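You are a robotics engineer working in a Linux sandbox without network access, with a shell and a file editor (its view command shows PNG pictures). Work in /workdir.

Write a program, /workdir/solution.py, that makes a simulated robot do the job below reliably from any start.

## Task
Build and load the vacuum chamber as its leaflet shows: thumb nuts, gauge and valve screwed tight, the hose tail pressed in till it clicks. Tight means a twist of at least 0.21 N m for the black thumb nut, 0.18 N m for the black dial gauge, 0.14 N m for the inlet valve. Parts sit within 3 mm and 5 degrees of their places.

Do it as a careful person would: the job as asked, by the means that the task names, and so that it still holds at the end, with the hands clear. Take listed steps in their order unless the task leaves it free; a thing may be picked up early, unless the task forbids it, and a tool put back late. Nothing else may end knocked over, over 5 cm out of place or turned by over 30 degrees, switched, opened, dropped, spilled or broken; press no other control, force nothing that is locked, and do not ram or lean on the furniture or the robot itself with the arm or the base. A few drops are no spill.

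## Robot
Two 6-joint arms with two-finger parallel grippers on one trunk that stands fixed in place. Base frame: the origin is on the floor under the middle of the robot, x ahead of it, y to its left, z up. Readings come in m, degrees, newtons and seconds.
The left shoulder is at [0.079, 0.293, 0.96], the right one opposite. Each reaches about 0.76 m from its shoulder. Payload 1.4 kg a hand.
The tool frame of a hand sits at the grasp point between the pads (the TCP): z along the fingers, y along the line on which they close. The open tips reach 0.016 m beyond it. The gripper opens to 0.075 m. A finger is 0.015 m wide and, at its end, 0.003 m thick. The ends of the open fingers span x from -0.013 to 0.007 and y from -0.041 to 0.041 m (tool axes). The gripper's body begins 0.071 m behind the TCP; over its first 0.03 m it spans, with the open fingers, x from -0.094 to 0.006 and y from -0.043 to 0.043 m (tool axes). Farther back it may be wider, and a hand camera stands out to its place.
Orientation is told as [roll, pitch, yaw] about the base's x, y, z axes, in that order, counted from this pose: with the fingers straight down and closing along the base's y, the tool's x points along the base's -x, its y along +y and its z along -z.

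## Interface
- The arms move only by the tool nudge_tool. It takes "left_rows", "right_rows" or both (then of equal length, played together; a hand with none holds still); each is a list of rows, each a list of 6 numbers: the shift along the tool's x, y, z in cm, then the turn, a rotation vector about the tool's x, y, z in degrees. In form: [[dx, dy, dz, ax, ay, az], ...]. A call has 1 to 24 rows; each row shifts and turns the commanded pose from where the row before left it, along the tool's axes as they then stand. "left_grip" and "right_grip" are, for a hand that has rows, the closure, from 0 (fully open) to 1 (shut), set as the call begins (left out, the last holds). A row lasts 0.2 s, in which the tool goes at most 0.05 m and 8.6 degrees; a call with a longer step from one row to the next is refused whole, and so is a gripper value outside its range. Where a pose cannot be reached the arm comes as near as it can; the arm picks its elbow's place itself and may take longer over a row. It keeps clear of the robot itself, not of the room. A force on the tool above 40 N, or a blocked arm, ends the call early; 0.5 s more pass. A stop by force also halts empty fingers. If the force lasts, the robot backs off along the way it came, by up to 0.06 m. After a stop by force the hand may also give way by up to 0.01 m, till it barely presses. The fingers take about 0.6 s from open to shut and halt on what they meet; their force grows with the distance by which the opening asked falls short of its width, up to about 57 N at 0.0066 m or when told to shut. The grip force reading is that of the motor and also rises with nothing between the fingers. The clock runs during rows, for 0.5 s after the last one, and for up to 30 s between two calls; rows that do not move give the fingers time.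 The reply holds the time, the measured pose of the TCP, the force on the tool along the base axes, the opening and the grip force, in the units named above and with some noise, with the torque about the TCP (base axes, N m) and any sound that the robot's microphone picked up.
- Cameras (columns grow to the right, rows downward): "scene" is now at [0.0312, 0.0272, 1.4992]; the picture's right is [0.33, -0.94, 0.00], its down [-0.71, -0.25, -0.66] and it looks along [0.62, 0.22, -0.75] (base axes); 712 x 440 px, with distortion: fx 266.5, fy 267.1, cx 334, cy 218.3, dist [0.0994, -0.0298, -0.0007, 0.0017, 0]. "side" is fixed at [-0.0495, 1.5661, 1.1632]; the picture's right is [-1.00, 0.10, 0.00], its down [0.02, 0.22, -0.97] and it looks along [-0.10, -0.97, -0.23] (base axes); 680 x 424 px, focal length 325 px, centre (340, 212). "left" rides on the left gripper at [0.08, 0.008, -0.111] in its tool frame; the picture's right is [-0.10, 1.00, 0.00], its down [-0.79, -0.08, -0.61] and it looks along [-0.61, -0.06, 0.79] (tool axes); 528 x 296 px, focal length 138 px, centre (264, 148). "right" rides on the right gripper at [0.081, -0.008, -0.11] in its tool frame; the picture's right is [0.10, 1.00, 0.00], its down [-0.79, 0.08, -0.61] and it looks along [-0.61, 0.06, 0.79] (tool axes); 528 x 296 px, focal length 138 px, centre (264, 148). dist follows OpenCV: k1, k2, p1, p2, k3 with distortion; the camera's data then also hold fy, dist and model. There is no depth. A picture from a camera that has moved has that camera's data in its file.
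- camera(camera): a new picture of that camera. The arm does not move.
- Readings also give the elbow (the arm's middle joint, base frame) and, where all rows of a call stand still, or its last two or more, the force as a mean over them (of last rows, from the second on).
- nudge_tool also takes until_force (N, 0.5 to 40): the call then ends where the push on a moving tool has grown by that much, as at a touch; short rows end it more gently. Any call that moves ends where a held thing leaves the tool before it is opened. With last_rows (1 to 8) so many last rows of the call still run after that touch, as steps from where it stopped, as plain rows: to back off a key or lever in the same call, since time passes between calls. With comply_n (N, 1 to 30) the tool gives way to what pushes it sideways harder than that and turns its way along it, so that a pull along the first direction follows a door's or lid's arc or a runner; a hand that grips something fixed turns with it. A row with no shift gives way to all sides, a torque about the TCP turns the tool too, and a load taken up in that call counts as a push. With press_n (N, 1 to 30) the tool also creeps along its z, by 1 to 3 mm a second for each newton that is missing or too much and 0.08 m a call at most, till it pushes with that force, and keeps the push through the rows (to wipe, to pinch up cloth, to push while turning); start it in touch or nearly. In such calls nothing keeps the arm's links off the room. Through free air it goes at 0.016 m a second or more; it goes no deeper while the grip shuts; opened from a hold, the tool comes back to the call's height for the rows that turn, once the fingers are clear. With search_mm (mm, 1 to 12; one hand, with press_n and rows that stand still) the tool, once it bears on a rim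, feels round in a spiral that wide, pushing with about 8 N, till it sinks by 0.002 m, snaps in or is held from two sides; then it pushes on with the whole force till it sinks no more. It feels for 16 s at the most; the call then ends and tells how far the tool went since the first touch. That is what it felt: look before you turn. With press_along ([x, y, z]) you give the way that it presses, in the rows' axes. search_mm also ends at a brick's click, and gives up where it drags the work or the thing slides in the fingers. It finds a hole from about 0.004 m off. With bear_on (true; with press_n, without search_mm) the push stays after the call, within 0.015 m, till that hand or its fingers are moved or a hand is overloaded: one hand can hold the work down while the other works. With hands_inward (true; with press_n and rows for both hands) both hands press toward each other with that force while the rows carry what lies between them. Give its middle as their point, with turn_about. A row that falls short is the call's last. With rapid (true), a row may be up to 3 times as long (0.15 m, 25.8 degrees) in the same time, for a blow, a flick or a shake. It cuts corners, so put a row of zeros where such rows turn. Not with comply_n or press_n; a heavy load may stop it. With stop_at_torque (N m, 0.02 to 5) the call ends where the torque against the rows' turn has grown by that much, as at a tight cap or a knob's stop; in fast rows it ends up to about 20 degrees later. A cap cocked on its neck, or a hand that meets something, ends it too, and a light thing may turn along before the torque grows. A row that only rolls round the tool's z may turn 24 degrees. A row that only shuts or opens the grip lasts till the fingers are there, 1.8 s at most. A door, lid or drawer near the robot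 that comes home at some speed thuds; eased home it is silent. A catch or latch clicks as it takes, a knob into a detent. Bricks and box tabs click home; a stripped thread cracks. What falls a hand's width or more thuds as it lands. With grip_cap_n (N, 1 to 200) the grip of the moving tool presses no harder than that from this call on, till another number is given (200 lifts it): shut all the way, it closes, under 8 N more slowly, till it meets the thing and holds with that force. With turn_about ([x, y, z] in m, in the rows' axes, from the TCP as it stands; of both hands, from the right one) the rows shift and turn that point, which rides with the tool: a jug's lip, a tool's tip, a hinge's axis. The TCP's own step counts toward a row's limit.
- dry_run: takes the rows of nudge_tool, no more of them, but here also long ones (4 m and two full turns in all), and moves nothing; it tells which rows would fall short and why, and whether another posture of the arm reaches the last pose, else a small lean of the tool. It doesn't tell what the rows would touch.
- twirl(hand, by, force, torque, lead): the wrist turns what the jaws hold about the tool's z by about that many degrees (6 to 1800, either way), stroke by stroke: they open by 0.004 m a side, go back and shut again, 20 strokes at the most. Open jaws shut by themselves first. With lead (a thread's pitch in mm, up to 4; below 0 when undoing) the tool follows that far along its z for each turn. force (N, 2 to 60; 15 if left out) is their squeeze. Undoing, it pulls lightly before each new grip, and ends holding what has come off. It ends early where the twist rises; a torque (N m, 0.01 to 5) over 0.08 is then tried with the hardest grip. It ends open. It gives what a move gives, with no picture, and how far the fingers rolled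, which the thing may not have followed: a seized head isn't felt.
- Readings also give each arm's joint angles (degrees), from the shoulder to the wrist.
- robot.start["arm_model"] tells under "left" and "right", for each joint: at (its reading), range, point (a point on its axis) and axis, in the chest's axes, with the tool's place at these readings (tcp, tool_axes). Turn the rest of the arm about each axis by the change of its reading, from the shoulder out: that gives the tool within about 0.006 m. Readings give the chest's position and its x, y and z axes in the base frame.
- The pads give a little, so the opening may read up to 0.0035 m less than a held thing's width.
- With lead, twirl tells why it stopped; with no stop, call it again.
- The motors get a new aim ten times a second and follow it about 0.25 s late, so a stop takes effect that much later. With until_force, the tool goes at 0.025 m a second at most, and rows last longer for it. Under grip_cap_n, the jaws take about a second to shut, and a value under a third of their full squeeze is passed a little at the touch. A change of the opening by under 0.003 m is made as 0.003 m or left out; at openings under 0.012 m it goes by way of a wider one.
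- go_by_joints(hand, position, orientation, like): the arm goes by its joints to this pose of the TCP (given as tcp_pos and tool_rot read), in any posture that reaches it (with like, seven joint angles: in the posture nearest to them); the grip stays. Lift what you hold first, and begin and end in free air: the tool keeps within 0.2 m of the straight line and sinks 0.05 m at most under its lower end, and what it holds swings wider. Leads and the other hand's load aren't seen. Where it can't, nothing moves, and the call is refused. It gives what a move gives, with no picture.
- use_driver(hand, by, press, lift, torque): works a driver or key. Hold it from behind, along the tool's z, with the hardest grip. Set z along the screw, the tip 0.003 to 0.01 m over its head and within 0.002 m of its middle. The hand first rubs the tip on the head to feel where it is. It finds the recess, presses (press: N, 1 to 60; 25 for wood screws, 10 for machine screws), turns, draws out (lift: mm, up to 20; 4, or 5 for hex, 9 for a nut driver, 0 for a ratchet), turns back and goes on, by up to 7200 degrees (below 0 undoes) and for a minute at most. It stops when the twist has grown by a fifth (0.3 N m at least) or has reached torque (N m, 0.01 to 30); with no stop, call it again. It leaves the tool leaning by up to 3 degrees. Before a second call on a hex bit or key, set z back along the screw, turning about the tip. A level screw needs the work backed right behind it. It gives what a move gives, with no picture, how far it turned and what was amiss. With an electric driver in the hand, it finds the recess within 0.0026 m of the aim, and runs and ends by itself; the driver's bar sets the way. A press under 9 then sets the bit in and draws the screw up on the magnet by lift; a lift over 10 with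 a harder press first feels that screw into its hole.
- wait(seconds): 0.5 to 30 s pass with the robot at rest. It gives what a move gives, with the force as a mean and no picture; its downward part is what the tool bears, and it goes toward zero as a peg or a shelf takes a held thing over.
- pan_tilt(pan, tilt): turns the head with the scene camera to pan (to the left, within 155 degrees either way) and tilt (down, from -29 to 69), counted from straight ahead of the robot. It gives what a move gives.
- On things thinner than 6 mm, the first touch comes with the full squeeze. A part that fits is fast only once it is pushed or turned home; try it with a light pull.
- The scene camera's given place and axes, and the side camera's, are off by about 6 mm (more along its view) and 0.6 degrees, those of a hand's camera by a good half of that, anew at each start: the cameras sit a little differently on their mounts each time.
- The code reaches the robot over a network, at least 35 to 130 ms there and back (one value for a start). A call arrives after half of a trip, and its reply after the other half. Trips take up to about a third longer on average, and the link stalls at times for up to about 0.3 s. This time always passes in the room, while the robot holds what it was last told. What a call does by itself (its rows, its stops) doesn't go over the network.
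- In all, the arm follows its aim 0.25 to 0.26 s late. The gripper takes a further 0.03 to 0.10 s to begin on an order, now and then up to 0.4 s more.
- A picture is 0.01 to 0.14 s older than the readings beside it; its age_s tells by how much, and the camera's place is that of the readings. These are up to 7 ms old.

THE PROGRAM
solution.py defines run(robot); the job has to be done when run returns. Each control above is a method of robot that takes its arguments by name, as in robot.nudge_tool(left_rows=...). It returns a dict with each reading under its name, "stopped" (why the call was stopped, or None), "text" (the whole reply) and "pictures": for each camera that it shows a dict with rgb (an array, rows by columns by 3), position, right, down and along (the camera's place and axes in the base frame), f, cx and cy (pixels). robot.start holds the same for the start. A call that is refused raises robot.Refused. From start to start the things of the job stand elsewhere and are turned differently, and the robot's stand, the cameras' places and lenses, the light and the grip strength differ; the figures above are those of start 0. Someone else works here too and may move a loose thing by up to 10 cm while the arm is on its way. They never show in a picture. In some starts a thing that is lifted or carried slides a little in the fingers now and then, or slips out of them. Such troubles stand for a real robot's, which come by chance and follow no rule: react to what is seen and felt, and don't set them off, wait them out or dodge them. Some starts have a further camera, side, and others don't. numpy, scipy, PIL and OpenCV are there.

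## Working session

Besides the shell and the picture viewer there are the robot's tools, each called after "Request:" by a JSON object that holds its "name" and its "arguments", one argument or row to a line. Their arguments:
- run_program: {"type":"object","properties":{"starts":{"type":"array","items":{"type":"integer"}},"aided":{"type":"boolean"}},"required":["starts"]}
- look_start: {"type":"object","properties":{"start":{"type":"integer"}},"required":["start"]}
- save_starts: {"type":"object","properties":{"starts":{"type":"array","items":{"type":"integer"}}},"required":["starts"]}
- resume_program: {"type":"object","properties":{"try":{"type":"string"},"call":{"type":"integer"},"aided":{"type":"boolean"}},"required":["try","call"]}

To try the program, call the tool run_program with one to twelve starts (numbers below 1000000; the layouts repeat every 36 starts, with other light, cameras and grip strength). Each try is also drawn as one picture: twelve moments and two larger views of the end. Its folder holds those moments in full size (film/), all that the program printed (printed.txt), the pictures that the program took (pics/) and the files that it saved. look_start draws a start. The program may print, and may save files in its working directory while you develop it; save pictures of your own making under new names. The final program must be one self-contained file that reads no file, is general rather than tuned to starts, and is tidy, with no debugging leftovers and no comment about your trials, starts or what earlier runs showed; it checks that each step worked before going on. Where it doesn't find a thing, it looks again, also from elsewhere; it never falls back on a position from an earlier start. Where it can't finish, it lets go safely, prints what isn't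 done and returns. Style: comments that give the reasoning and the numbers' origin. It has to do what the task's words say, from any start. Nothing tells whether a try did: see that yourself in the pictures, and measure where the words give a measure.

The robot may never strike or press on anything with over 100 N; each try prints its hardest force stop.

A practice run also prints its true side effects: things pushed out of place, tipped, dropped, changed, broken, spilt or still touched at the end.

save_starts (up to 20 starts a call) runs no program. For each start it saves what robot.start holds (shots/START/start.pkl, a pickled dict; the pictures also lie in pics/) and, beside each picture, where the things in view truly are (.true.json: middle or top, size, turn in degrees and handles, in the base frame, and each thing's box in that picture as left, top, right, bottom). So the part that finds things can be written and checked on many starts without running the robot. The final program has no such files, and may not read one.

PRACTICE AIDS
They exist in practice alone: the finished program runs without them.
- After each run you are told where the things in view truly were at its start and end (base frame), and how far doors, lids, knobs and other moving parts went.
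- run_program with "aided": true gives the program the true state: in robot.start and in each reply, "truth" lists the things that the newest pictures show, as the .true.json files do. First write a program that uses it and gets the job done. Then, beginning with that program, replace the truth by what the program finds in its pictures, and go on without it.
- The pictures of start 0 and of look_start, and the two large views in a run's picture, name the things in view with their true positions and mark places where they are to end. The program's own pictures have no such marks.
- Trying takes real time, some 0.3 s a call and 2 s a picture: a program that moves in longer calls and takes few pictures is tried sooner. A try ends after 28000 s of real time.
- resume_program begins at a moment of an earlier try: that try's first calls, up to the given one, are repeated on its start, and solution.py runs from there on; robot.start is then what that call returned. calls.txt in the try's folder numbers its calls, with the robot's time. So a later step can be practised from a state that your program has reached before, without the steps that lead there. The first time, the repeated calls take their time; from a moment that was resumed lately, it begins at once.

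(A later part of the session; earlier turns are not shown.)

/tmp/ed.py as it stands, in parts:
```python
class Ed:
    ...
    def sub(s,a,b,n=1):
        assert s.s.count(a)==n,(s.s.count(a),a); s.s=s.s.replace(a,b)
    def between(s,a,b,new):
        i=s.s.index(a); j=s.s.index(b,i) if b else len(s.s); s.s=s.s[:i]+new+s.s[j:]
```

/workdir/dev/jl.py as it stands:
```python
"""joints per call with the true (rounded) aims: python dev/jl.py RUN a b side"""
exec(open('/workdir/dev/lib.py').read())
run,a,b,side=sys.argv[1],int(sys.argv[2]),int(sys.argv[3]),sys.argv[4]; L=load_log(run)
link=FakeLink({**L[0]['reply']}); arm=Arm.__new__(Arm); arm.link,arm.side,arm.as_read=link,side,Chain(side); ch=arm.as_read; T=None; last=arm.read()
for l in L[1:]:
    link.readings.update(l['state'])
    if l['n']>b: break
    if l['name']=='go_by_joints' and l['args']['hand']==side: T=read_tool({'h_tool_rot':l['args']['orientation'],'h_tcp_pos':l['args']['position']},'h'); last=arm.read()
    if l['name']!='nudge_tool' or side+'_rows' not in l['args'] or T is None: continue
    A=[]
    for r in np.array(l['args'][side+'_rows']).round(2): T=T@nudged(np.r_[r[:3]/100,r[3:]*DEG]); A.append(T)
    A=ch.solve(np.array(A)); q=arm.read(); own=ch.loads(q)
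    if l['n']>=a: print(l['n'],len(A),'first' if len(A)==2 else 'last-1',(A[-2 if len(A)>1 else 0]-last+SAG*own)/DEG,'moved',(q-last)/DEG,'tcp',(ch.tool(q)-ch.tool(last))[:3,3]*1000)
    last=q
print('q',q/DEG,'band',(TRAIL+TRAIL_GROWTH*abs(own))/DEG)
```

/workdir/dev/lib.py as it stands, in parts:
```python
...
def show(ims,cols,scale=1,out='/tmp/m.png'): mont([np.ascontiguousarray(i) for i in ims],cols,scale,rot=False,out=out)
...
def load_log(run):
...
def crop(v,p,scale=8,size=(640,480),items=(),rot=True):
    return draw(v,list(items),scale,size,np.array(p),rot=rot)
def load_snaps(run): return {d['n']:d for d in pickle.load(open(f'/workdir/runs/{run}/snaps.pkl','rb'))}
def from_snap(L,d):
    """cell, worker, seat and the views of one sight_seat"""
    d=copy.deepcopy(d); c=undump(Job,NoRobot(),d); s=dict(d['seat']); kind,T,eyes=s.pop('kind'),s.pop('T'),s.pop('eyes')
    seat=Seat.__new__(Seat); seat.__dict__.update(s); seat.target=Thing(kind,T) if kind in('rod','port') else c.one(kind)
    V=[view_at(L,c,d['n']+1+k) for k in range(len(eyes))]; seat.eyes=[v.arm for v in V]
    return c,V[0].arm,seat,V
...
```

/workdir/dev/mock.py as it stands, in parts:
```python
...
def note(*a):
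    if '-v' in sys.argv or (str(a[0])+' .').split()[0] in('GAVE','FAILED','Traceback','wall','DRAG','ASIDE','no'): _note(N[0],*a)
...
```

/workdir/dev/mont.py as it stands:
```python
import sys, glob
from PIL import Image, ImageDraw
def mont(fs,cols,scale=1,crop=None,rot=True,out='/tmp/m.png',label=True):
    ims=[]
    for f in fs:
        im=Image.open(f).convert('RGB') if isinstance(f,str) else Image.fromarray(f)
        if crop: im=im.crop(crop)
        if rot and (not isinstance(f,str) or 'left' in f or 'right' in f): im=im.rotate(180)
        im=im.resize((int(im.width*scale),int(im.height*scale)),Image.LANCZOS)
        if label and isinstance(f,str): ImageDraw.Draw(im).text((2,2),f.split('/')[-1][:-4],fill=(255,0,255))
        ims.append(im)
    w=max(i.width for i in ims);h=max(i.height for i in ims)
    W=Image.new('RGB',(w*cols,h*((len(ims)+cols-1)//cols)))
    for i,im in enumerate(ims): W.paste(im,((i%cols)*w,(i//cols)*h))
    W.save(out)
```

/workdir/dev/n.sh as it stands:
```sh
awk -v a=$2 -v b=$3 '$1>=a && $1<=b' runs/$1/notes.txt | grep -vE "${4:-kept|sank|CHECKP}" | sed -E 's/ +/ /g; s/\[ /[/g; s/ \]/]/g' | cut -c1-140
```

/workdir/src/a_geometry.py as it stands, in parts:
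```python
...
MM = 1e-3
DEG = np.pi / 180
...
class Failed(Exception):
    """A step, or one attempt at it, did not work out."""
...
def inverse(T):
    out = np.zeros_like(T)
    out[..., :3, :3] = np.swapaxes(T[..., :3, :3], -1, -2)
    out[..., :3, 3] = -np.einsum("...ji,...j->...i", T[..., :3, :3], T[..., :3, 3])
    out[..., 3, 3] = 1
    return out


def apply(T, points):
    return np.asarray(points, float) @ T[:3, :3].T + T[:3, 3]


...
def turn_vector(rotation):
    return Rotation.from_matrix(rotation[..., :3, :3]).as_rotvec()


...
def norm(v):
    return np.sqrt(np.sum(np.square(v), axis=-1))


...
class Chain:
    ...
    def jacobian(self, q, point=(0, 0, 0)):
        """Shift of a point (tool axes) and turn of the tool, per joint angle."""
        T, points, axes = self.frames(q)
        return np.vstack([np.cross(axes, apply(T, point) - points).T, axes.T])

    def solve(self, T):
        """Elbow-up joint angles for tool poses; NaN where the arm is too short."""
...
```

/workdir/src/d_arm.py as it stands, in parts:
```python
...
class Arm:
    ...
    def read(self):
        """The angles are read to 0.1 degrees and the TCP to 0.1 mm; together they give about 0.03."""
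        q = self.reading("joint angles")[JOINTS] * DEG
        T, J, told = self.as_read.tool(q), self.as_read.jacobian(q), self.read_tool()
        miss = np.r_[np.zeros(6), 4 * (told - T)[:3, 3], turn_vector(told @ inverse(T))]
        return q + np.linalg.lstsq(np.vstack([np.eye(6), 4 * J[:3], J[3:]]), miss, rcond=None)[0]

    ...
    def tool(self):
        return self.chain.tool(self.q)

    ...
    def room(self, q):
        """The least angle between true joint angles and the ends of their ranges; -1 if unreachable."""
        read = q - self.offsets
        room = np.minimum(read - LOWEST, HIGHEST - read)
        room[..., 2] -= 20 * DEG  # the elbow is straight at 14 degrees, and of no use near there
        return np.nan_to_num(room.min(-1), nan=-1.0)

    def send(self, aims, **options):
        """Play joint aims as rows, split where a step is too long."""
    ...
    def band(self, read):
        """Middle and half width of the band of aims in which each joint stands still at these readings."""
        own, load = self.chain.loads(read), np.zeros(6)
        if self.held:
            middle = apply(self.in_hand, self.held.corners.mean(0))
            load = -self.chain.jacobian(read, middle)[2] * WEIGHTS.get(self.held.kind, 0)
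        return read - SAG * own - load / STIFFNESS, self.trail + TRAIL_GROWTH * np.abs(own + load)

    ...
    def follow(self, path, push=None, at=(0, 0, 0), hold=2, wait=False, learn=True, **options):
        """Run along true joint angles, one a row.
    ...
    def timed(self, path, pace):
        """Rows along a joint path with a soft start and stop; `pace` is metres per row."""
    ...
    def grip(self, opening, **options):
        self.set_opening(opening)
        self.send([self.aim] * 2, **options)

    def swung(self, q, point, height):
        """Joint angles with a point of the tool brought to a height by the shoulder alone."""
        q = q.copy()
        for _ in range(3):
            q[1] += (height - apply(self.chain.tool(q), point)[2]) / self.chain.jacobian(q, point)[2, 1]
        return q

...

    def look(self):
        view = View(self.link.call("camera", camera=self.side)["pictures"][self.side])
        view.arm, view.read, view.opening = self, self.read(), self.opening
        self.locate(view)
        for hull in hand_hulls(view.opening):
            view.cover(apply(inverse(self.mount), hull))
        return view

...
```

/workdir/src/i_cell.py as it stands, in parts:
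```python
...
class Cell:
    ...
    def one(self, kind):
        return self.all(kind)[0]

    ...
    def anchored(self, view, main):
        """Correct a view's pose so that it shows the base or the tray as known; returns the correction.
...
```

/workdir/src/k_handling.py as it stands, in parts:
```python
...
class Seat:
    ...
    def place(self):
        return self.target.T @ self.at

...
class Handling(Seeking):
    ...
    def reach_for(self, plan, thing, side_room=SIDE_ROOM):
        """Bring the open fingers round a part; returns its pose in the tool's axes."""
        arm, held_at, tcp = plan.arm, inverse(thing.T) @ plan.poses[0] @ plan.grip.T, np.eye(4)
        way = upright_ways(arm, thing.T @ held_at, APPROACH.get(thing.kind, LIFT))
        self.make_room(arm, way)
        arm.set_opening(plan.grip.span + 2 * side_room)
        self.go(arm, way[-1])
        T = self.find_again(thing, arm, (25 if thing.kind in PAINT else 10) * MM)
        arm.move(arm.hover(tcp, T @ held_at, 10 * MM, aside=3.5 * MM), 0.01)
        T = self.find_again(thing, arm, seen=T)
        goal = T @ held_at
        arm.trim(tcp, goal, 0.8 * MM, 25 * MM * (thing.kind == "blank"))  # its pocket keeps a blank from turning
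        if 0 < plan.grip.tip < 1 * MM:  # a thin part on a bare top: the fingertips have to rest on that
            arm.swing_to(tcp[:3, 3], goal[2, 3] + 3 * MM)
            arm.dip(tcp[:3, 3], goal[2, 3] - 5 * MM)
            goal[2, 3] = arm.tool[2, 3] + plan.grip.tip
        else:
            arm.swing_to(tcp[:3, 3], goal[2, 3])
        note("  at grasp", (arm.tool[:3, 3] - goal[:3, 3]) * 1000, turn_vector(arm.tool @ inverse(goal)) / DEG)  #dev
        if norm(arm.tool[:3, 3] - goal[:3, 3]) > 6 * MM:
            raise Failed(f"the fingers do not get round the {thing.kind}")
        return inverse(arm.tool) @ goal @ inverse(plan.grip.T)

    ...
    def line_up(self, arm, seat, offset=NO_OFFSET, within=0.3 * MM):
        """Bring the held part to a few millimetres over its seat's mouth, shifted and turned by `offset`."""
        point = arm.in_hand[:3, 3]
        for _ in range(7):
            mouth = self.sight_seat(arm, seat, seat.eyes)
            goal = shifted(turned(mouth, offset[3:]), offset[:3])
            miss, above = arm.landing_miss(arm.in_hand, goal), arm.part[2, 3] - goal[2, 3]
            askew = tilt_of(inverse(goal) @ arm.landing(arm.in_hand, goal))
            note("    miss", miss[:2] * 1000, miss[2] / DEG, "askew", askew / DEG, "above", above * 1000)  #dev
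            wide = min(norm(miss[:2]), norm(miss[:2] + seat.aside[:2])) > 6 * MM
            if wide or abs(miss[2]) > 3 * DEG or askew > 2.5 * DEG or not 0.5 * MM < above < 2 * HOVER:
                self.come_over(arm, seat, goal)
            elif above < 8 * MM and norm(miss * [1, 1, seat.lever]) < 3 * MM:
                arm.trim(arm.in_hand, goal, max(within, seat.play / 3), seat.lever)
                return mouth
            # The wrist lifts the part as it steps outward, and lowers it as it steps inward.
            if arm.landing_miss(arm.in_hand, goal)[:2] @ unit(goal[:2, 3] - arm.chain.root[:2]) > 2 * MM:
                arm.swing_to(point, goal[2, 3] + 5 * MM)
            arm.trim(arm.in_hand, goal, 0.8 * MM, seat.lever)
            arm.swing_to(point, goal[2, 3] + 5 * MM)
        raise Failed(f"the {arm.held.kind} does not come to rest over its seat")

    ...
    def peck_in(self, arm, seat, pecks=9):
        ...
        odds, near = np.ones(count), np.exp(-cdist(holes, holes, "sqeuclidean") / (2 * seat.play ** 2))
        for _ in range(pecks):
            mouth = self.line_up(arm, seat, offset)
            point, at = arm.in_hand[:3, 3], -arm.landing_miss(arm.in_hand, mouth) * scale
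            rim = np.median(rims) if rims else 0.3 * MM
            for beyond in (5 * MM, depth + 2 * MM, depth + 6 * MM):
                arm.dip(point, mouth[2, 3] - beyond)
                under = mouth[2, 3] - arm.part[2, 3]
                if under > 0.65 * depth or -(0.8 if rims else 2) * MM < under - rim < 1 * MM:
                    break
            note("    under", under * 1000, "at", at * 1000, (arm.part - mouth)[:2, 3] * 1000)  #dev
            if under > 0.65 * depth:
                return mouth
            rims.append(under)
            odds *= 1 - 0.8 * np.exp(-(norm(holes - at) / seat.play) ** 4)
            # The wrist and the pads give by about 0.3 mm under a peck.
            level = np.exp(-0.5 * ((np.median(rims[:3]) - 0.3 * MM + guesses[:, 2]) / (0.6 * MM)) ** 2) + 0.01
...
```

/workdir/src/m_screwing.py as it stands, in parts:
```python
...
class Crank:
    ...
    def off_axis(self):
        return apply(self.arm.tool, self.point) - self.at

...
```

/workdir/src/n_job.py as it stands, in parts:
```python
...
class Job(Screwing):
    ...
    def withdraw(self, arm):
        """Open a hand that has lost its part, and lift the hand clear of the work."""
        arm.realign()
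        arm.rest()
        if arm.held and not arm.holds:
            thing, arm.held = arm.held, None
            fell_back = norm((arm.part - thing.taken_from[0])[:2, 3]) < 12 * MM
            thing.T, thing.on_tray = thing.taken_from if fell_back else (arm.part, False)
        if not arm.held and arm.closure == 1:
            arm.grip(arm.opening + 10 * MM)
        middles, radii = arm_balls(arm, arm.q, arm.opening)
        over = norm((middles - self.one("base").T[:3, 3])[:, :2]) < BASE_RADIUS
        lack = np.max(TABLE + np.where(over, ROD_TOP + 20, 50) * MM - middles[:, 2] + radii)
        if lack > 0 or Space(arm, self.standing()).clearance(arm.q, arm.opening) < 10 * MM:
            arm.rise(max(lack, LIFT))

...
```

```bash
cd /workdir && sed -n 1,175p src/i_cell.py
```

```text
# ---------------------------------------------------------------------------
# The robot at its table: looking, getting about, and keeping track of the things.
# ---------------------------------------------------------------------------

# Places for the left hand's camera, mirrored for the right: TCP, then heading, lean and roll in degrees.
# They differ in every joint, so that each joint's offset shows, and stay 7 cm over the rods.
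SURVEY = [((0.30, 0.42, 0.99), 5, 10, 0), ((0.47, 0.44, 0.98), -20, 30, 15), ((0.50, 0.22, 0.98), -25, 28, -20),
          ((0.36, 0.22, 0.98), -55, 20, -35), ((0.33, 0.13, 0.99), 10, 20, 25), ((0.45, 0.05, 0.99), -35, 42, 0),
          ((0.27, 0.26, 0.97), -30, 5, 10)]
PARKED = ((0.24, 0.56, 1.06), 55, 25, 0)  # out of the head camera's way
WORKSPACE = (0.15, -0.45), (0.92, 0.72)
HEAD_TURNS = [(4, 55), (22, 50), (-16, 50)]  # pan and tilt; the first shows the whole workspace
COUNTS = {"nut": 3}


class Missing(Failed):
    def __init__(self, thing):
        super().__init__(f"the {thing.kind} is not where it was")
        self.thing = thing


class Cell:
    def __init__(self, robot):
        self.link = Link(robot)
        self.arms = [Arm(self.link, side) for side in ("left", "right")]
        self.things, self.gains, self.head_error, self.random = [], {}, np.eye(4), np.random.default_rng(0)
        self.front = self.left_end = None  # the table's edges
        self.first_views = []

    def all(self, kind):
        return [thing for thing in self.things if thing.kind == kind]

    def one(self, kind):
        return self.all(kind)[0]

    def other(self, arm):
        return self.arms[arm is self.arms[0]]

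    def standing(self, but=()):
        return [t for t in self.things if t not in but and all(t is not arm.held for arm in self.arms)]

    # ----- getting about

    def posture(self, arm, place):
        at, *angles = place
        heading, lean, roll = np.array(angles) * DEG * [arm.chain.sign, 1, arm.chain.sign]
        return arm.chain.solve(pose(hand_axes(heading, lean, roll), np.array(at) * [1, arm.chain.sign, 1]))

    def go(self, arm, q, pace=0.03, may_park=True):
        """Go round the things with a wide margin; failing that, with the other arm parked, or with a narrow one.

        A load is kept well over the table, where it can be taken up again if it slips.
        """
        arm.realign()
        for margin in (0.018, 0.018, 0.008) if may_park else (0.018, 0.008):
            least_x = self.front + 0.08 if arm.held and margin > 0.01 else -np.inf
            path = Space(arm, self.standing(), self.other(arm)).route(arm.q, q, arm.opening, margin, least_x)
            if path is not None:
                return arm.follow(arm.timed(path, pace))
            note("  no way", arm.side, margin)  #dev
            if may_park:
                self.park(self.other(arm))
        raise Failed(f"no clear way for the {arm.side} arm")

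    def park(self, arm):
        q = self.posture(arm, PARKED)
        if norm(q - arm.q) > 10 * DEG:
            self.go(arm, q, 0.035, False)

    def make_room(self, arm, postures):
        """Park the other arm if it stands near these postures."""
        other = self.other(arm)
        if Space(other, [], arm, postures).clearance(other.q, other.opening) < 0.012:
            self.park(other)

    # ----- looking

    def look(self, arm=None):
        """A picture from a hand's camera, or else from the head's."""
        if arm:
            view = arm.look()
        else:
            view = View(self.link.call("camera", camera="scene")["pictures"]["scene"])
            view.T = view.T @ self.head_error
        view.balance(self.gains.get(arm.side if arm else "scene", np.ones(3)))
        view.hands = [(hand_solids(a.opening, a.chain.sign), a.tool) for a in self.arms if a is not arm]
        return view

    def look_over(self, turn_number=0):
        for arm in self.arms:
            if not arm.held:
                self.park(arm)
        pan, tilt = HEAD_TURNS[turn_number]
        self.link.call("pan_tilt", pan=pan, tilt=tilt)
        return self.look()

    def hiding(self, *but):
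        """The things that may stand between a camera and a part."""
        for arm in self.arms:
            if arm.held:
                arm.held.T = arm.part
        return [(t.solids, t.T) for t in self.things if t not in but and t.solids
                and any(norm(t.T[:2, 3] - b.T[:2, 3]) < 0.2 for b in but)]

    def fit(self, views, thing, spread, T=None, reaches=(4, 3, 2, 1.5, 1.5), start=None):
        return Fit(views, thing.solids, thing.T if T is None else T, spread, self.hiding(thing), reaches, start)

    def sight(self, view, thing, T, doubt, rise, yaw):
        """The best fit of a resting part that may lie up to `doubt` beside T, `rise` mm higher and `yaw` degrees round."""
        spread, fits = level_spread(T, (5, 5, rise, 0.4, 0.4, yaw)), []
        for start in (turned(T, way * yaw * DEG * EZ) for way in (0, 1, -1)):
            if all(fit.match < 0.6 * thing.plainness for fit in fits):
                outline = Outline(view, thing.solids, start, self.hiding(thing))
                slides = [outline.best_slide(start, doubt)[0], 0 * EX] if len(outline.at) > 5 else [0 * EX]
                fits += [self.fit([view], thing, spread, shifted(start, by), (3, 3, 2, 1.5, 1.5)) for by in slides]
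        return max(fits, key=lambda fit: fit.match)

    def set_pose(self, thing, T):
        """Take over a part's place and yaw, for it and all that is built on it or lies on it."""
        change = flat(*T[:2, 3], 0, yaw_of(T @ inverse(thing.T))) @ inverse(flat(*thing.T[:2, 3]))
        for other in self.things:
            if other is thing or {"base": other.fitted, "tray": other.on_tray}.get(thing.kind):
                other.T = change @ other.T

    def anchored(self, view, main):
        """Correct a view's pose so that it shows the base or the tray as known; returns the correction.

        In their places they match by 0.5 to 0.95.
        """
        parts = [t for t in self.things if (t.on_tray if main.kind == "tray" else t.fitted and t.kind == "lid")]
        solids, others, fits = joined(main, parts), self.hiding(main, *parts), []
        start = inverse(view.arm.corrections.get(main.kind, np.eye(4))) @ main.T
        spread = (3, 3, 3, 0.5, 0.5, 0.5) if main.kind == "base" else (5, 5, 2, 0.4, 0.4, 1.5)
        for reaches in ((5, 4, 3, 2, 1.5, 1.5), (3, 2, 1.5, 1.5)):
            fits.append(Fit([view], solids, main.T, spread, others, reaches, start))
            start = pose(main.T[:3, :3], fits[0].T[:3, 3])  # the shiny rods can hold a fit at a wrong turn
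        outline = Outline(view, solids, main.T, others)
        if max(fit.match for fit in fits) < 0.5 and len(outline.at) > 5:  # far out, an arm may be a centimetre off
            right, down = outline.best_shift(12)[0] / view.f
            start = view.T @ pose(turn((-down, right, 0))) @ inverse(view.T) @ main.T
            far = Fit([view], solids, main.T, spread, others, (3, 2, 1.5, 1.5), start)
            fits += [far] * all(far.match > fit.match + 0.15 for fit in fits)
        fit = max(fits, key=lambda fit: fit.match)
        correction = view.arm.corrections[main.kind] = main.T @ inverse(fit.T) if fit.match > 0.4 else np.eye(4)
        note("    anchor", view.arm.side, (fit.T[:3, 3] - main.T[:3, 3]) * 1000, turn_vector(fit.T @ inverse(main.T)) / DEG, fit.match, fit.seen)  #dev
        if fit.match < (0.3 if main.kind == "base" else 0.43) - 0.1 * main.sought and fit.seen > 0.3:
            raise Missing(main)
        view.T = correction @ view.T
        return correction

    def watch(self, arm, points, camera, postures=None, steep=False, sought=None):
        """Put a hand's camera where it sees these points well, across the line of sight of another camera,
        and clear of the other arm in its postures. Tells whether it got there."""
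        worker, middle, count = self.other(arm), points.mean(0), 6000
        around_z, up, far, aside, lean, roll = self.random.uniform(
            [-180 * DEG, 10 * DEG, 0.10, -60 * DEG, 20 * DEG, -25 * DEG],
            [180 * DEG, 50 * DEG, 0.32, 60 * DEG, 85 * DEG, 25 * DEG], (count, 6)).T
        up, lean = up + steep * 30 * DEG, lean - steep * 20 * DEG
        poses = np.tile(np.eye(4), (count, 1, 1))
        poses[:, :3, :3] = about(2, around_z + np.pi + aside) @ about(1, -lean) @ about(2, roll) @ FINGERS_DOWN
        poses[:, :3, 3] = (middle + far[:, None] * (about(2, around_z) @ about(1, -up))[..., 0]
                           - poses[:, :3, :3] @ arm.mount[:3, 3])
        q = np.vstack([arm.q, arm.chain.solve(poses)])
        stay = np.arange(len(q)) == 0
        able = arm.room(q) > 3 * DEG
        q, stay = q[able], stay[able]
        cameras = arm.chain.tool(q) @ arm.mount
        seen = (points - cameras[:, None, :3, 3]) @ cameras[:, :3, :3]
        slopes = seen[..., :2] / np.maximum(seen[..., 2:], 0.01)
        # The picture spans slopes of 1.9 by 1.07; its own fingers fill the half with y over 0.
        inside = (np.abs(slopes[..., 0]) < 1.7) & (slopes[..., 1] > -0.98) & (slopes[..., 1] < -0.08)
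        sight, other_sight = (unit(middle - T[..., :3, 3]) for T in (cameras, camera))
        merit = inside.mean(1) ** 2 * norm(np.cross(sight, other_sight)) / (norm(seen.mean(1)) + 0.05) * (1 + 0.3 * stay)
```

```bash
cd /workdir && cat src/m_screwing.py; grep -n "in_hand" src/[a-j]*.py | grep -v "^src/d_arm" | cut -c1-140
```

```text
# ---------------------------------------------------------------------------
# Screwing and pressing. With the fingers upright the arms hardly reach the lid, so the
# hand stays leaned and circles the screw's axis, stroke by stroke.
# ---------------------------------------------------------------------------

TURNS = np.arange(-270, 271, 5) * DEG  # of the hand about a screw, counted from facing away from the shoulder
QUICK, SLOW = 16 * DEG, 7.5 * DEG  # per row
# N m. Turning freely, the joints' friction reads 0 to 0.11; so a reading this much over "tight" proves it.
SURE_TWIST, AIMED_TWIST = 0.16, 0.20


class Thread:
    """How a kind of part is screwed: the twist that makes it tight (N m) and how that grows on its seat (N m a
    degree), pitch and way from where the thread takes it to just over its seat (mm), its pinch, the opening to
    swing back with (mm), and the turn after which its faces repeat (degrees; 0 for round)."""

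    def __init__(self, tight, growth, pitch, way, pinch, opening, faces=0):
        self.tight, self.growth, self.pinch, self.faces = tight, growth / DEG, pinch, faces * DEG
        self.pitch, self.way, self.opening = pitch * MM / (2 * np.pi), way * MM, opening * MM


THREADS = {"nut": Thread(0.21, 0.007, 1.25, 7.1, (30, 4, 15), 52),
           "valve": Thread(0.14, 0.014, 1.3, 3.5, (19, 32, 43.7), 42),
           "gauge": Thread(0.18, 0.022, 1.3, 3.5, (22, 36, 52), 74, 90)}
RUNNING_SQUEEZE = 16  # N
BEAR_DOWN = pushing(-EZ, -EZ)


class Crank:
    """One arm's grip on an upright screw, and the range of turns that it can hold it at."""

    def __init__(self, arm, at, grip, space, opening):
        self.arm, self.grip, self.at, self.lead, self.squeeze = arm, grip, at.copy(), np.zeros(3), 0
        out = at[:2] - arm.chain.root[:2]
        angles = np.arctan2(out[1], out[0]) + TURNS - yaw_of(grip.T @ pose(FINGERS_DOWN))
        q = np.stack([self.joints(angles), self.joints(angles, LIFT * EZ)])
        able = arm.room(q).min(0) > 5 * DEG
        able[able] = space.clearance(q[0, able], opening) > 2 * MM
        runs = [list(run) for good, run in itertools.groupby(range(len(angles)), lambda k: able[k]) if good]
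        run = max(runs, key=lambda run: len(run) - 0.01 * abs(TURNS[run].mean()), default=[0])
        self.low, self.high = angles[run[0]], angles[run[-1]]
        self.span = self.high - self.low

    def joints(self, angles, shift=0.0):
        poses = np.tile(np.eye(4), (len(angles), 1, 1))
        poses[:, :3, :3], poses[:, :3, 3] = about(2, np.asarray(angles)), self.at + shift
        return self.arm.chain.solve(poses @ self.grip.T)

    @property
    def angle(self):
        middle = (self.low + self.high) / 2
        return middle + wrapped(yaw_of(self.arm.tool @ inverse(self.grip.T)) - middle)

    @property
    def point(self):
        return inverse(self.grip.T)[:3, 3]

    @property
    def off_axis(self):
        return apply(self.arm.tool, self.point) - self.at

    def swing(self, to, shift, step, **options):
        """Circle the axis to an angle, `step` a row, and end `shift` from it."""
        count = int(max(abs(to - self.angle) / step, norm(shift - self.off_axis) / (4 * MM))) + 2
        speed = np.minimum(np.minimum(np.arange(count) + 1, count - np.arange(count)), 2.0)
        share = np.cumsum(speed) / speed.sum()
        path = self.joints(self.angle + share * (to - self.angle), self.off_axis + np.outer(share, shift - self.off_axis))
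        if np.isnan(path).any():
            raise Failed(f"out of the {self.arm.side} arm's reach")
        self.arm.follow(path, at=self.point, rapid=True, **options)

    def swing_back(self, to, opening):
        """With open fingers. Each swing ends off the axis by much the same, so the next one is led by that."""
        self.arm.set_opening(opening)
        self.swing(to, self.lead, QUICK, wait=True)
        self.lead, self.squeeze = np.clip(self.lead - 0.6 * self.off_axis, -5 * MM, 5 * MM), 0
        self.centre(to)

    def centre(self, angle):
        lead = np.zeros(3)
        for _ in range(5):
            note("     off", self.off_axis * 1000, (self.angle - angle) / DEG)  #dev
            if norm(self.off_axis[:2]) > 4.5 * MM:
                self.swing(angle, lead, SLOW)
                lead = lead - 0.6 * self.off_axis
            elif abs(self.off_axis[2]) > 4 * MM:
                self.arm.swing_to(self.point, self.at[2])
            else:
                return
        raise Failed(f"the {self.arm.side} hand does not get round the screw")


class Screwing(Arranging):
    def best_crank(self, thing):
        thread, things = THREADS[thing.kind], self.standing([thing])
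        cranks = [Crank(arm, thing.T[:3, 3], Grip((0, 0), 90 * DEG, lean, *thread.pinch), Space(arm, things), thread.opening)
                  for arm in self.arms for lean in LEANS[1:]]
        crank = max(cranks, key=lambda crank: min(crank.span, 200 * DEG) - abs(crank.grip.lean - 20 * DEG))
        if crank.span < max(thread.faces + 10 * DEG, 25 * DEG):
            raise Failed(f"neither hand can turn the {thing.kind}")
        return crank

    def start_angle(self, crank, thing):
        """The farthest back that the fingers can take a screw."""
        faces = THREADS[thing.kind].faces
        return crank.high - ((crank.high - yaw_of(thing.T)) % faces if faces else 0)

    def take_up(self, thing):
        """Bring the open fingers of the better hand round a screw."""
        crank, thread = self.best_crank(thing), THREADS[thing.kind]
        arm, angles = crank.arm, np.linspace(crank.low, crank.high, 7)
        note("CRANK", thing.kind, arm.side, crank.span / DEG, crank.grip.lean / DEG)  #dev
        self.make_room(arm, np.vstack([crank.joints(angles), crank.joints(angles, LIFT * EZ)]))
        arm.set_opening(thread.opening)
        self.go(arm, crank.joints([self.start_angle(crank, thing)], LIFT * EZ)[0])
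        view = self.look(arm)
        correction = self.anchored(view, self.one("base"))
        yaws = np.arange(-24, 25, 8) * DEG if thread.faces else [0]
        fit = max((self.fit([view], thing, (0.5, 0.5, 2, 0.5, 0.5, 5), thing.T @ flat(yaw=yaw)) for yaw in yaws),
                  key=lambda fit: fit.match - 0.3 * abs(yaw_of(fit.T @ inverse(thing.T))))
        note("  screw", (fit.T[:3, 3] - thing.T[:3, 3]) * 1000, turn_vector(fit.T @ inverse(thing.T)) / DEG, fit.match, fit.seen)  #dev
        if fit.match > 0.25 * thing.plainness:  # else the grip will tell whether it is there
            thing.T = flat(*thing.T[:3, 3], yaw_of(fit.T))
        crank.at = apply(inverse(correction), thing.T[:3, 3])
        crank.swing(self.start_angle(crank, thing), np.zeros(3), SLOW)
        crank.centre(self.start_angle(crank, thing))
        return crank

    def turn_by(self, crank, thing, angle, squeeze, step):
        """Turn a screw in by up to this angle, with a new grip if need be; returns the twist read at the end."""
        thread, arm = THREADS[thing.kind], crank.arm
        if crank.angle - crank.low < min(angle, 20 * DEG):
            crank.swing_back(self.start_angle(crank, thing), thread.opening)
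        start, closing = crank.angle, squeeze != crank.squeeze
        angle, crank.squeeze = min(angle, start - crank.low), squeeze
        sink = np.clip(thing.slack, 0, thread.pitch * angle)
        if closing and not arm.at_ease:
            arm.rest()
        arm.set_opening(0)
        try:
            crank.swing(start - angle, crank.off_axis * [1, 1, 0] - sink * EZ, step, push=BEAR_DOWN, wait=closing,
                        hold=2 if step == SLOW else 0, grip_cap_n=squeeze)
        finally:
            thing.T = lifted(thing.T, -sink) @ flat(yaw=crank.angle - start)
            thing.slack -= thread.pitch * (start - crank.angle)
            crank.at[2] -= sink
        note("   turned", thing.kind, (thread.way - thing.slack) / thread.pitch / DEG, "lag", (angle - start + crank.angle) / DEG, "Mz", arm.reading("moment")[2], "F", arm.reading("contact_force"), "off", crank.off_axis * 1000, arm.opening * 1000)  #dev
        if arm.opening < crank.grip.width - 5 * MM or norm(crank.off_axis[:2]) > 12 * MM:
            raise Failed(f"the fingers have slipped off the {thing.kind}")
        if thread.faces:  # its faces lie against the pads
            thing.T = nearest_turn(flat(*thing.T[:3, 3], crank.angle), thing.T, round(2 * np.pi / thread.faces))
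        return arm.reading("moment")[2]

    def screw(self, thing, tighten=True):
        """Run a screw down with a grip that would slip before the thread strips, then tighten it in short steps.

        Returns how far it was turned.
        """
        thread, crank, slack = THREADS[thing.kind], self.take_up(thing), thing.slack
        while thing.slack > thread.pitch * 20 * DEG:
            self.turn_by(crank, thing, thing.slack / thread.pitch, RUNNING_SQUEEZE, QUICK)
        while tighten:
            if thing.slack < -thread.way - 3 * MM:  # it may not have followed the light grip at all
                raise Failed(f"the {thing.kind} turns without getting tight")
            angle = np.clip((thread.tight + AIMED_TWIST - thing.twist) / thread.growth, 8 * DEG, 50 * DEG)
            thing.twist = self.turn_by(crank, thing, angle, FULL_SQUEEZE, SLOW)
            tighten = thing.twist < thread.tight + SURE_TWIST
        crank.arm.rest()
        crank.arm.grip(thread.opening)
        crank.arm.rise(LIFT)
        return (slack - thing.slack) / thread.pitch

    def press_home(self, tail):
        """Press the hose tail, which stands in the valve, harder and harder till it clicks."""
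        poses, *rest = self.on_table(tail)
        plan = best_plan(self.arms, tail, [(self.random.permutation(poses)[:12], *rest)])  # each try differs
        if not plan.arm:
            raise Failed("neither hand can press the hose tail")
        arm, point = plan.arm, self.reach_for(plan, tail, side_room=6 * MM)[:3, 3]
        self.close_on(arm, tail, plan.grip)
        read, clicked = arm.read(), self.link.heard()
        for force in range(14, 51, 6):
            arm.bear(read, point, -force * EZ)
            clicked = self.link.heard("click", "snap")
            note("   press", force, (arm.chain.tool(arm.read()) - arm.chain.tool(read))[:3, 3] * 1000, arm.reading("contact_force"), arm.opening * 1000)  #dev
            if clicked or norm(arm.reading("contact_force")) > 32:  # the robot stops at 40 N
                break
        arm.bear(read, point, 0 * EZ)
        fast = clicked or self.stands_pull(arm, tail)
        arm.rest()
        arm.grip(20 * MM)
        arm.rise(LIFT + 10 * MM)
        if not fast:
            raise Failed("the hose tail does not click in")

    def stands_pull(self, arm, tail):
        """Pull with so light a grip that the fingers slide up a tail that is fast; a loose one comes along."""
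        other = self.other(arm)
        eyes = [arm] + [other] * self.watch(other, apply(tail.T, tail.corners), arm.tool @ arm.mount)
        arm.rest()
        arm.grip(16 * MM)
        arm.grip(0, grip_cap_n=2)
        arm.rise(8 * MM)
        views = [self.look(hand) for hand in eyes]
        for view in views:
            self.anchored(view, self.one("base"))
        home = self.one("valve").T @ pose(at=VALVE_TOP * MM * EZ)
        fit = max((self.fit(views, tail, (1, 1, 1, 2, 2, 1), lifted(home, by * MM), (2, 1.5, 1.5)) for by in range(0, 15, 2)),
                  key=lambda fit: fit.match)
        note("   pulled", (fit.T - home)[:3, 3] * 1000, fit.match)  #dev
        return fit.T[2, 3] - home[2, 3] < 2 * MM
src/h_planning.py:35:        hand = np.vstack([hand, np.insert(apply(arm.in_hand, arm.held.corners), 3, 0, axis=1)])
```

```bash
cd /workdir && cat dev/ed.py && python - <<'E'
exec(open('dev/ed.py').read())
with Ed('src/d_arm.py') as e:
    e.between('    def swung(self, q, point, height):','    def look(self):','''    # ----- fine moves of the held part's origin or, with an empty hand, of the TCP

    def swung(self, q, height):
        """Joint angles with it brought to a height by the shoulder alone."""
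        q, point = q.copy(), self.frame[:3, 3]
        for _ in range(3):
            q[1] += (height - apply(self.chain.tool(q), point)[2]) / self.chain.jacobian(q, point)[2, 1]
        return q

    def dip(self, height):
        """Send it toward a height by the shoulder alone: the other joints stay stuck, so the way is known.
        It presses with about 0.4 N for each millimetre it is kept from."""
        self.follow(self.timed(np.linspace(self.q, self.swung(self.q, height), 5), 0.005), learn=False)

    def swing_to(self, height):
        """The same through free air, till it is there. A short way takes a little more, to free the joint."""
        way = np.sign(height - self.part[2, 3])
        for extra in np.array([0, 0.7, 2, 4.5]) * MM:
            left = (height - self.part[2, 3]) * way
            if left < max((1.1 if way < 0 else 2) * MM, 0.6 * extra):
                return
            self.dip(height + way * extra)
            note("      sank", left * way * 1000, (self.part[2, 3] - height) * 1000, self.trail[1] / DEG)  #dev

    def landing(self, goal):
        """Where a dip to the height of `goal` would bring it."""
        return self.chain.tool(self.swung(self.q, goal[2, 3])) @ self.frame

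    def landing_miss(self, goal):
        """Shift (x, y) and yaw from there to the goal."""
        landed = self.landing(goal)
        return np.r_[goal[:2, 3] - landed[:2, 3], turn_vector(goal @ inverse(landed))[2]]

    def jog(self, miss, lever, least):
        """One small step by `miss`; yaw counts as much as it moves a point at `lever`.

        The big joints jump by millimetres when they break free. The wrist's joints, given
        one-row pulses, step by about 0.45 of what the pulse has over their breakaway.
        """
        before, size = self.read(), 3 if lever else 2
        J = self.chain.jacobian(self.q, self.frame[:3, 3])[[0, 1, 5]] * [[1], [1], [lever]]
        joints = max(([3, 4, 5][:size], [3, 0, 5][:size], [2, 4, 5][:size]),
                     key=lambda some: abs(np.linalg.det(J[:size, some])) * (4 if some[:2] == [3, 4] else 1))
        want, pulse, (middle, width) = np.zeros(6), np.zeros(6), self.band(before)
        want[joints] = np.linalg.solve(J[:size, joints], (miss * [1, 1, lever])[:size])
        joints = [j for j in joints if norm(J[:, j] * want[j]) > least]
        for j in joints:
            pulse[j] = np.sign(want[j]) * (width[j] + self.kick[j, int(want[j] > 0)] + 2.0 * min(abs(want[j]), DEG))
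        self.send([middle + pulse, middle + np.clip(want, -0.5 * DEG, 0.5 * DEG)])
        moved = self.read() - before
        for j in joints:
            short = min(abs(want[j]), DEG) - moved[j] * np.sign(want[j])
            stuck = abs(moved[j]) < 0.06 * DEG
            self.kick[j, int(want[j] > 0)] += np.clip(0.8 * short + 0.1 * DEG * stuck, -0.4 * DEG, 0.4 * DEG)
        self.kick = np.clip(self.kick, -0.7 * width[:, None], 1.5 * width[:, None])

    def trim(self, goal, within, lever=0.0, tries=6):
        """Bring the landing miss under `within`, and keep clear of the goal's height meanwhile."""
        for _ in range(tries):
            if norm(self.landing_miss(goal) * [1, 1, lever]) < within:
                return
            if (self.part - goal)[2, 3] < 2.5 * MM:  # the wrist lowers the tool as it steps inward
                self.swing_to(goal[2, 3] + 5 * MM)
            before = self.landing_miss(goal)  #dev
            self.jog(self.landing_miss(goal), lever, within / 2)
            note("      jogged", before * [1000, 1000, lever * 1000], self.landing_miss(goal) * [1000, 1000, lever * 1000])  #dev

    def hover(self, goal, height, aside=1.0):
        """The tool's pose from which sinking by `height` brings it to `goal`.

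        That way is slanted; it is cut short where it would begin more than `aside` off the upright.
        """
        q = self.chain.solve(goal @ inverse(self.frame))
        if self.room(q) < -0.5 * DEG:
            raise Failed(f"out of the {self.side} arm's reach")
        way = self.chain.jacobian(q, self.frame[:3, 3])[:3, 1]
        height = min(height, aside * abs(way[2]) / (norm(way[:2]) + 1e-6))
        return self.chain.tool(self.swung(q, goal[2, 3] + height))

''')
    e.sub('''    @property
    def part(self):
        return self.tool @ self.in_hand
''','''    @property
    def frame(self):
        return self.in_hand if self.held else np.eye(4)

    @property
    def part(self):
        return self.tool @ self.frame
''')
import re
for f in ('src/k_handling.py','src/l_arranging.py'):
    s=open(f).read()
    s=re.sub(r'\.(swing_to|dip)\((tcp\[:3, 3\]|point|arm\.in_hand\[:3, 3\]), ',r'.\1(',s)
    s=re.sub(r'\.(hover|trim|landing_miss|landing)\((tcp|arm\.in_hand), ',r'.\1(',s)
    open(f,'w').write(s)
with Ed('src/m_screwing.py') as e:
    e.sub('self.arm.swing_to(self.point, self.at[2])','self.arm.swing_to(self.arm.tool[2, 3] - self.off_axis[2])')
with Ed('src/k_handling.py') as e:
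    e.sub('arm, held_at, tcp = plan.arm, inverse(thing.T) @ plan.poses[0] @ plan.grip.T, np.eye(4)','arm, held_at = plan.arm, inverse(thing.T) @ plan.poses[0] @ plan.grip.T')
    e.sub('''        point = arm.in_hand[:3, 3]
        for _ in range(7):''','''        for _ in range(7):''')
    e.sub('point, at = arm.in_hand[:3, 3], -arm.landing_miss(mouth) * scale\n            rim = np.median(rims) if rims else 0.3 * MM','at, rim = -arm.landing_miss(mouth) * scale, np.median(rims) if rims else 0.3 * MM\n            deep = min(rim, 0.3 * MM) + 0.6 * depth')
    e.sub('under > 0.65 * depth','under > deep',2)
with Ed('src/n_job.py') as e:
    e.sub('''            thing, arm.held = arm.held, None
            fell_back = norm((arm.part - thing.taken_from[0])[:2, 3]) < 12 * MM
            thing.T, thing.on_tray = thing.taken_from if fell_back else (arm.part, False)
''','''            thing, T, arm.held = arm.held, arm.part, None
            fell_back = norm((T - thing.taken_from[0])[:2, 3]) < 12 * MM
            thing.T, thing.on_tray = thing.taken_from if fell_back else (T, False)
''')
E
grep -n "arm.part\|\.part\b" src/*.py | grep -v "^src/d_arm" | cut -c1-150 | grep -v "k_handling" ; python dev/jl.py 039_start18 523 531 left | cut -c1-200
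```

```text
class Ed:
    def __init__(s,f): s.f='/workdir/'+f; s.s=open(s.f).read()
    def __enter__(s): return s
    def __exit__(s,t,*a):
        if t is None: open(s.f,'w').write(s.s)
    def sub(s,a,b,n=1):
        assert s.s.count(a)==n,(s.s.count(a),a); s.s=s.s.replace(a,b)
    def between(s,a,b,new):
        i=s.s.index(a); j=s.s.index(b,i) if b else len(s.s); s.s=s.s[:i]+new+s.s[j:]
src/i_cell.py:103:                arm.held.T = arm.part
src/l_arranging.py:39:        self.let_go(arm, shifted(T, (arm.part - T)[:3, 3] * [1, 1, 0]), LIFT + 10 * MM, SIDE_ROOM)
src/n_job.py:65:            thing, T, arm.held = arm.held, arm.part, None
524 2 first [ 0.   -0.01  0.02 -2.58  0.   -0.  ] moved [-0.03  0.   -0.   -0.51 -0.04  0.01] tcp [ 1.62 -1.01  1.02]
525 7 last-1 [ 0.01  2.39  0.   -0.    0.01  0.01] moved [ 0.01  0.15  0.01 -0.02  0.02 -0.03] tcp [-0.16  0.05 -1.2 ]
526 7 last-1 [0.01 2.31 0.01 0.   0.   0.  ] moved [ 0.1  -0.01  0.02 -0.05  0.08  0.04] tcp [-0.29 -0.6   0.06]
527 7 last-1 [ 0.01  2.49 -0.    0.01  0.01  0.01] moved [-0.    0.05 -0.03 -0.01  0.   -0.  ] tcp [ 0.13 -0.05 -0.2 ]
528 7 last-1 [-0.01  2.77  0.01 -0.01 -0.   -0.01] moved [ 0.04  0.04 -0.09  0.08  0.02 -0.02] tcp [-0.06 -0.29  0.06]
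529 1 last-1 [-0.01 -0.01  0.01 -0.01 -0.01 -0.  ] moved [-0.04 -0.04  0.07 -0.09 -0.08  0.02] tcp [0.04 0.1  0.02]
530 2 first [ 0.03  0.03 -0.06  0.08  0.07 -0.02] moved [ 0.08 -0.02  0.02 -0.08  0.06 -0.02] tcp [-0.06 -0.52  0.25]
531 9 last-1 [ 0.   -3.81 -5.25  7.4   0.    0.  ] moved [-0.05 -2.16 -4.52  6.37 -0.11 -0.03] tcp [ 1.36 -0.82 32.01]
q [34.92 20.19 99.48 20.98 93.79  5.46] band [0.59 1.66 1.06 1.2  1.02 0.77]
```

```bash
cd /workdir && bash dev/n.sh 039_start18 510 533 "kept|CHECKP" | cut -c1-120; python - <<'E'
exec(open('/workdir/dev/lib.py').read())
run='039_start18'; L=load_log(run); S=load_snaps(run); ims=[]
for n in (515,521):
    c,arm,seat,V=from_snap(L,S[n]); base=c.one('base')
    cor=[c.anchored(v,base) for v in V][0]
    for v in V:
        ims.append(crop(v,seat.place[:3,3],6,(560,420),[(seat.target.solids,seat.target.T),(arm.held.solids,cor@arm.part),(c.one('lid').solids,c.one('lid').T)]))
os.system('rm -f /tmp/m.png'); show(ims,2)
E
```

```text
 511 watch 1.74 False [30.82 -186.89 37.17]
 514 anchor left [1.86 -1.37 0.1] [-0.13 0.49 -0.05] 0.73 0.37
 514 target [-0.14 0.09 -0.09] 0.52 0.82
 514 held [-0.01 -0.07 -0.02] [0.01 -0.35 -0.] 0.89 0.86 0.43 18.90
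 517 anchor left [1.42 -2.36 0.1] [-0.2 0.39 -0.13] 0.75 0.36
 517 anchor right [0.62 2.03 -0.15] [0.52 0.36 0.05] 0.49 0.20
 517 target [-0.58 0.08 -0.82] 0.79 0.79
 517 held [3.25 0.01 -0.79] [0.01 -0.21 0.] 0.56 0.50 0.43 18.90
 517 miss [-4.87 1.02] -0.01 askew 0.31 above 13.04
 521 sank -5.62 0.64 0.65
 523 anchor left [1.58 -1.84 0.1] [-0.07 0.34 -0.01] 0.76 0.40
 523 anchor right [1.7 -0.38 0.26] [-0.07 0.01 -0.18] 0.47 0.19
 523 target [-0.36 -0.16 -0.7] 0.71 0.79
 523 held [-1.81 0.02 0.01] [-0.02 -1.5 0.] 0.70 0.49 0.43 18.90
 523 miss [1.48 -1.17] -0.01 askew 0.72 above 4.67
 525 sank -5.87 4.62 0.65
 526 sank -4.62 4.70 0.65
 527 sank -4.70 4.49 0.65
 528 sank -4.49 4.54 0.65
 533 anchor left [1.26 -2.55 0.26] [-0. 0.15 -0.25] 0.71 0.36
 533 anchor right [1.76 -0.22 0.21] [0.01 -0. 0.01] 0.51 0.22
 533 SITS ring [-0.41 0.56 0.07] [0.09 0.94 -0.] 0.48 0.41
 533 PLAN ring right 1.58 18.00 20.00
    anchor left [ 1.42 -2.36  0.1 ] [-0.2   0.39 -0.13] 0.75 0.36
    anchor right [ 0.62  2.03 -0.15] [0.52 0.36 0.05] 0.49 0.20
    anchor left [ 1.58 -1.84  0.1 ] [-0.07  0.34 -0.01] 0.76 0.40
    anchor right [ 1.7  -0.38  0.26] [-0.07  0.01 -0.18] 0.47 0.19
```

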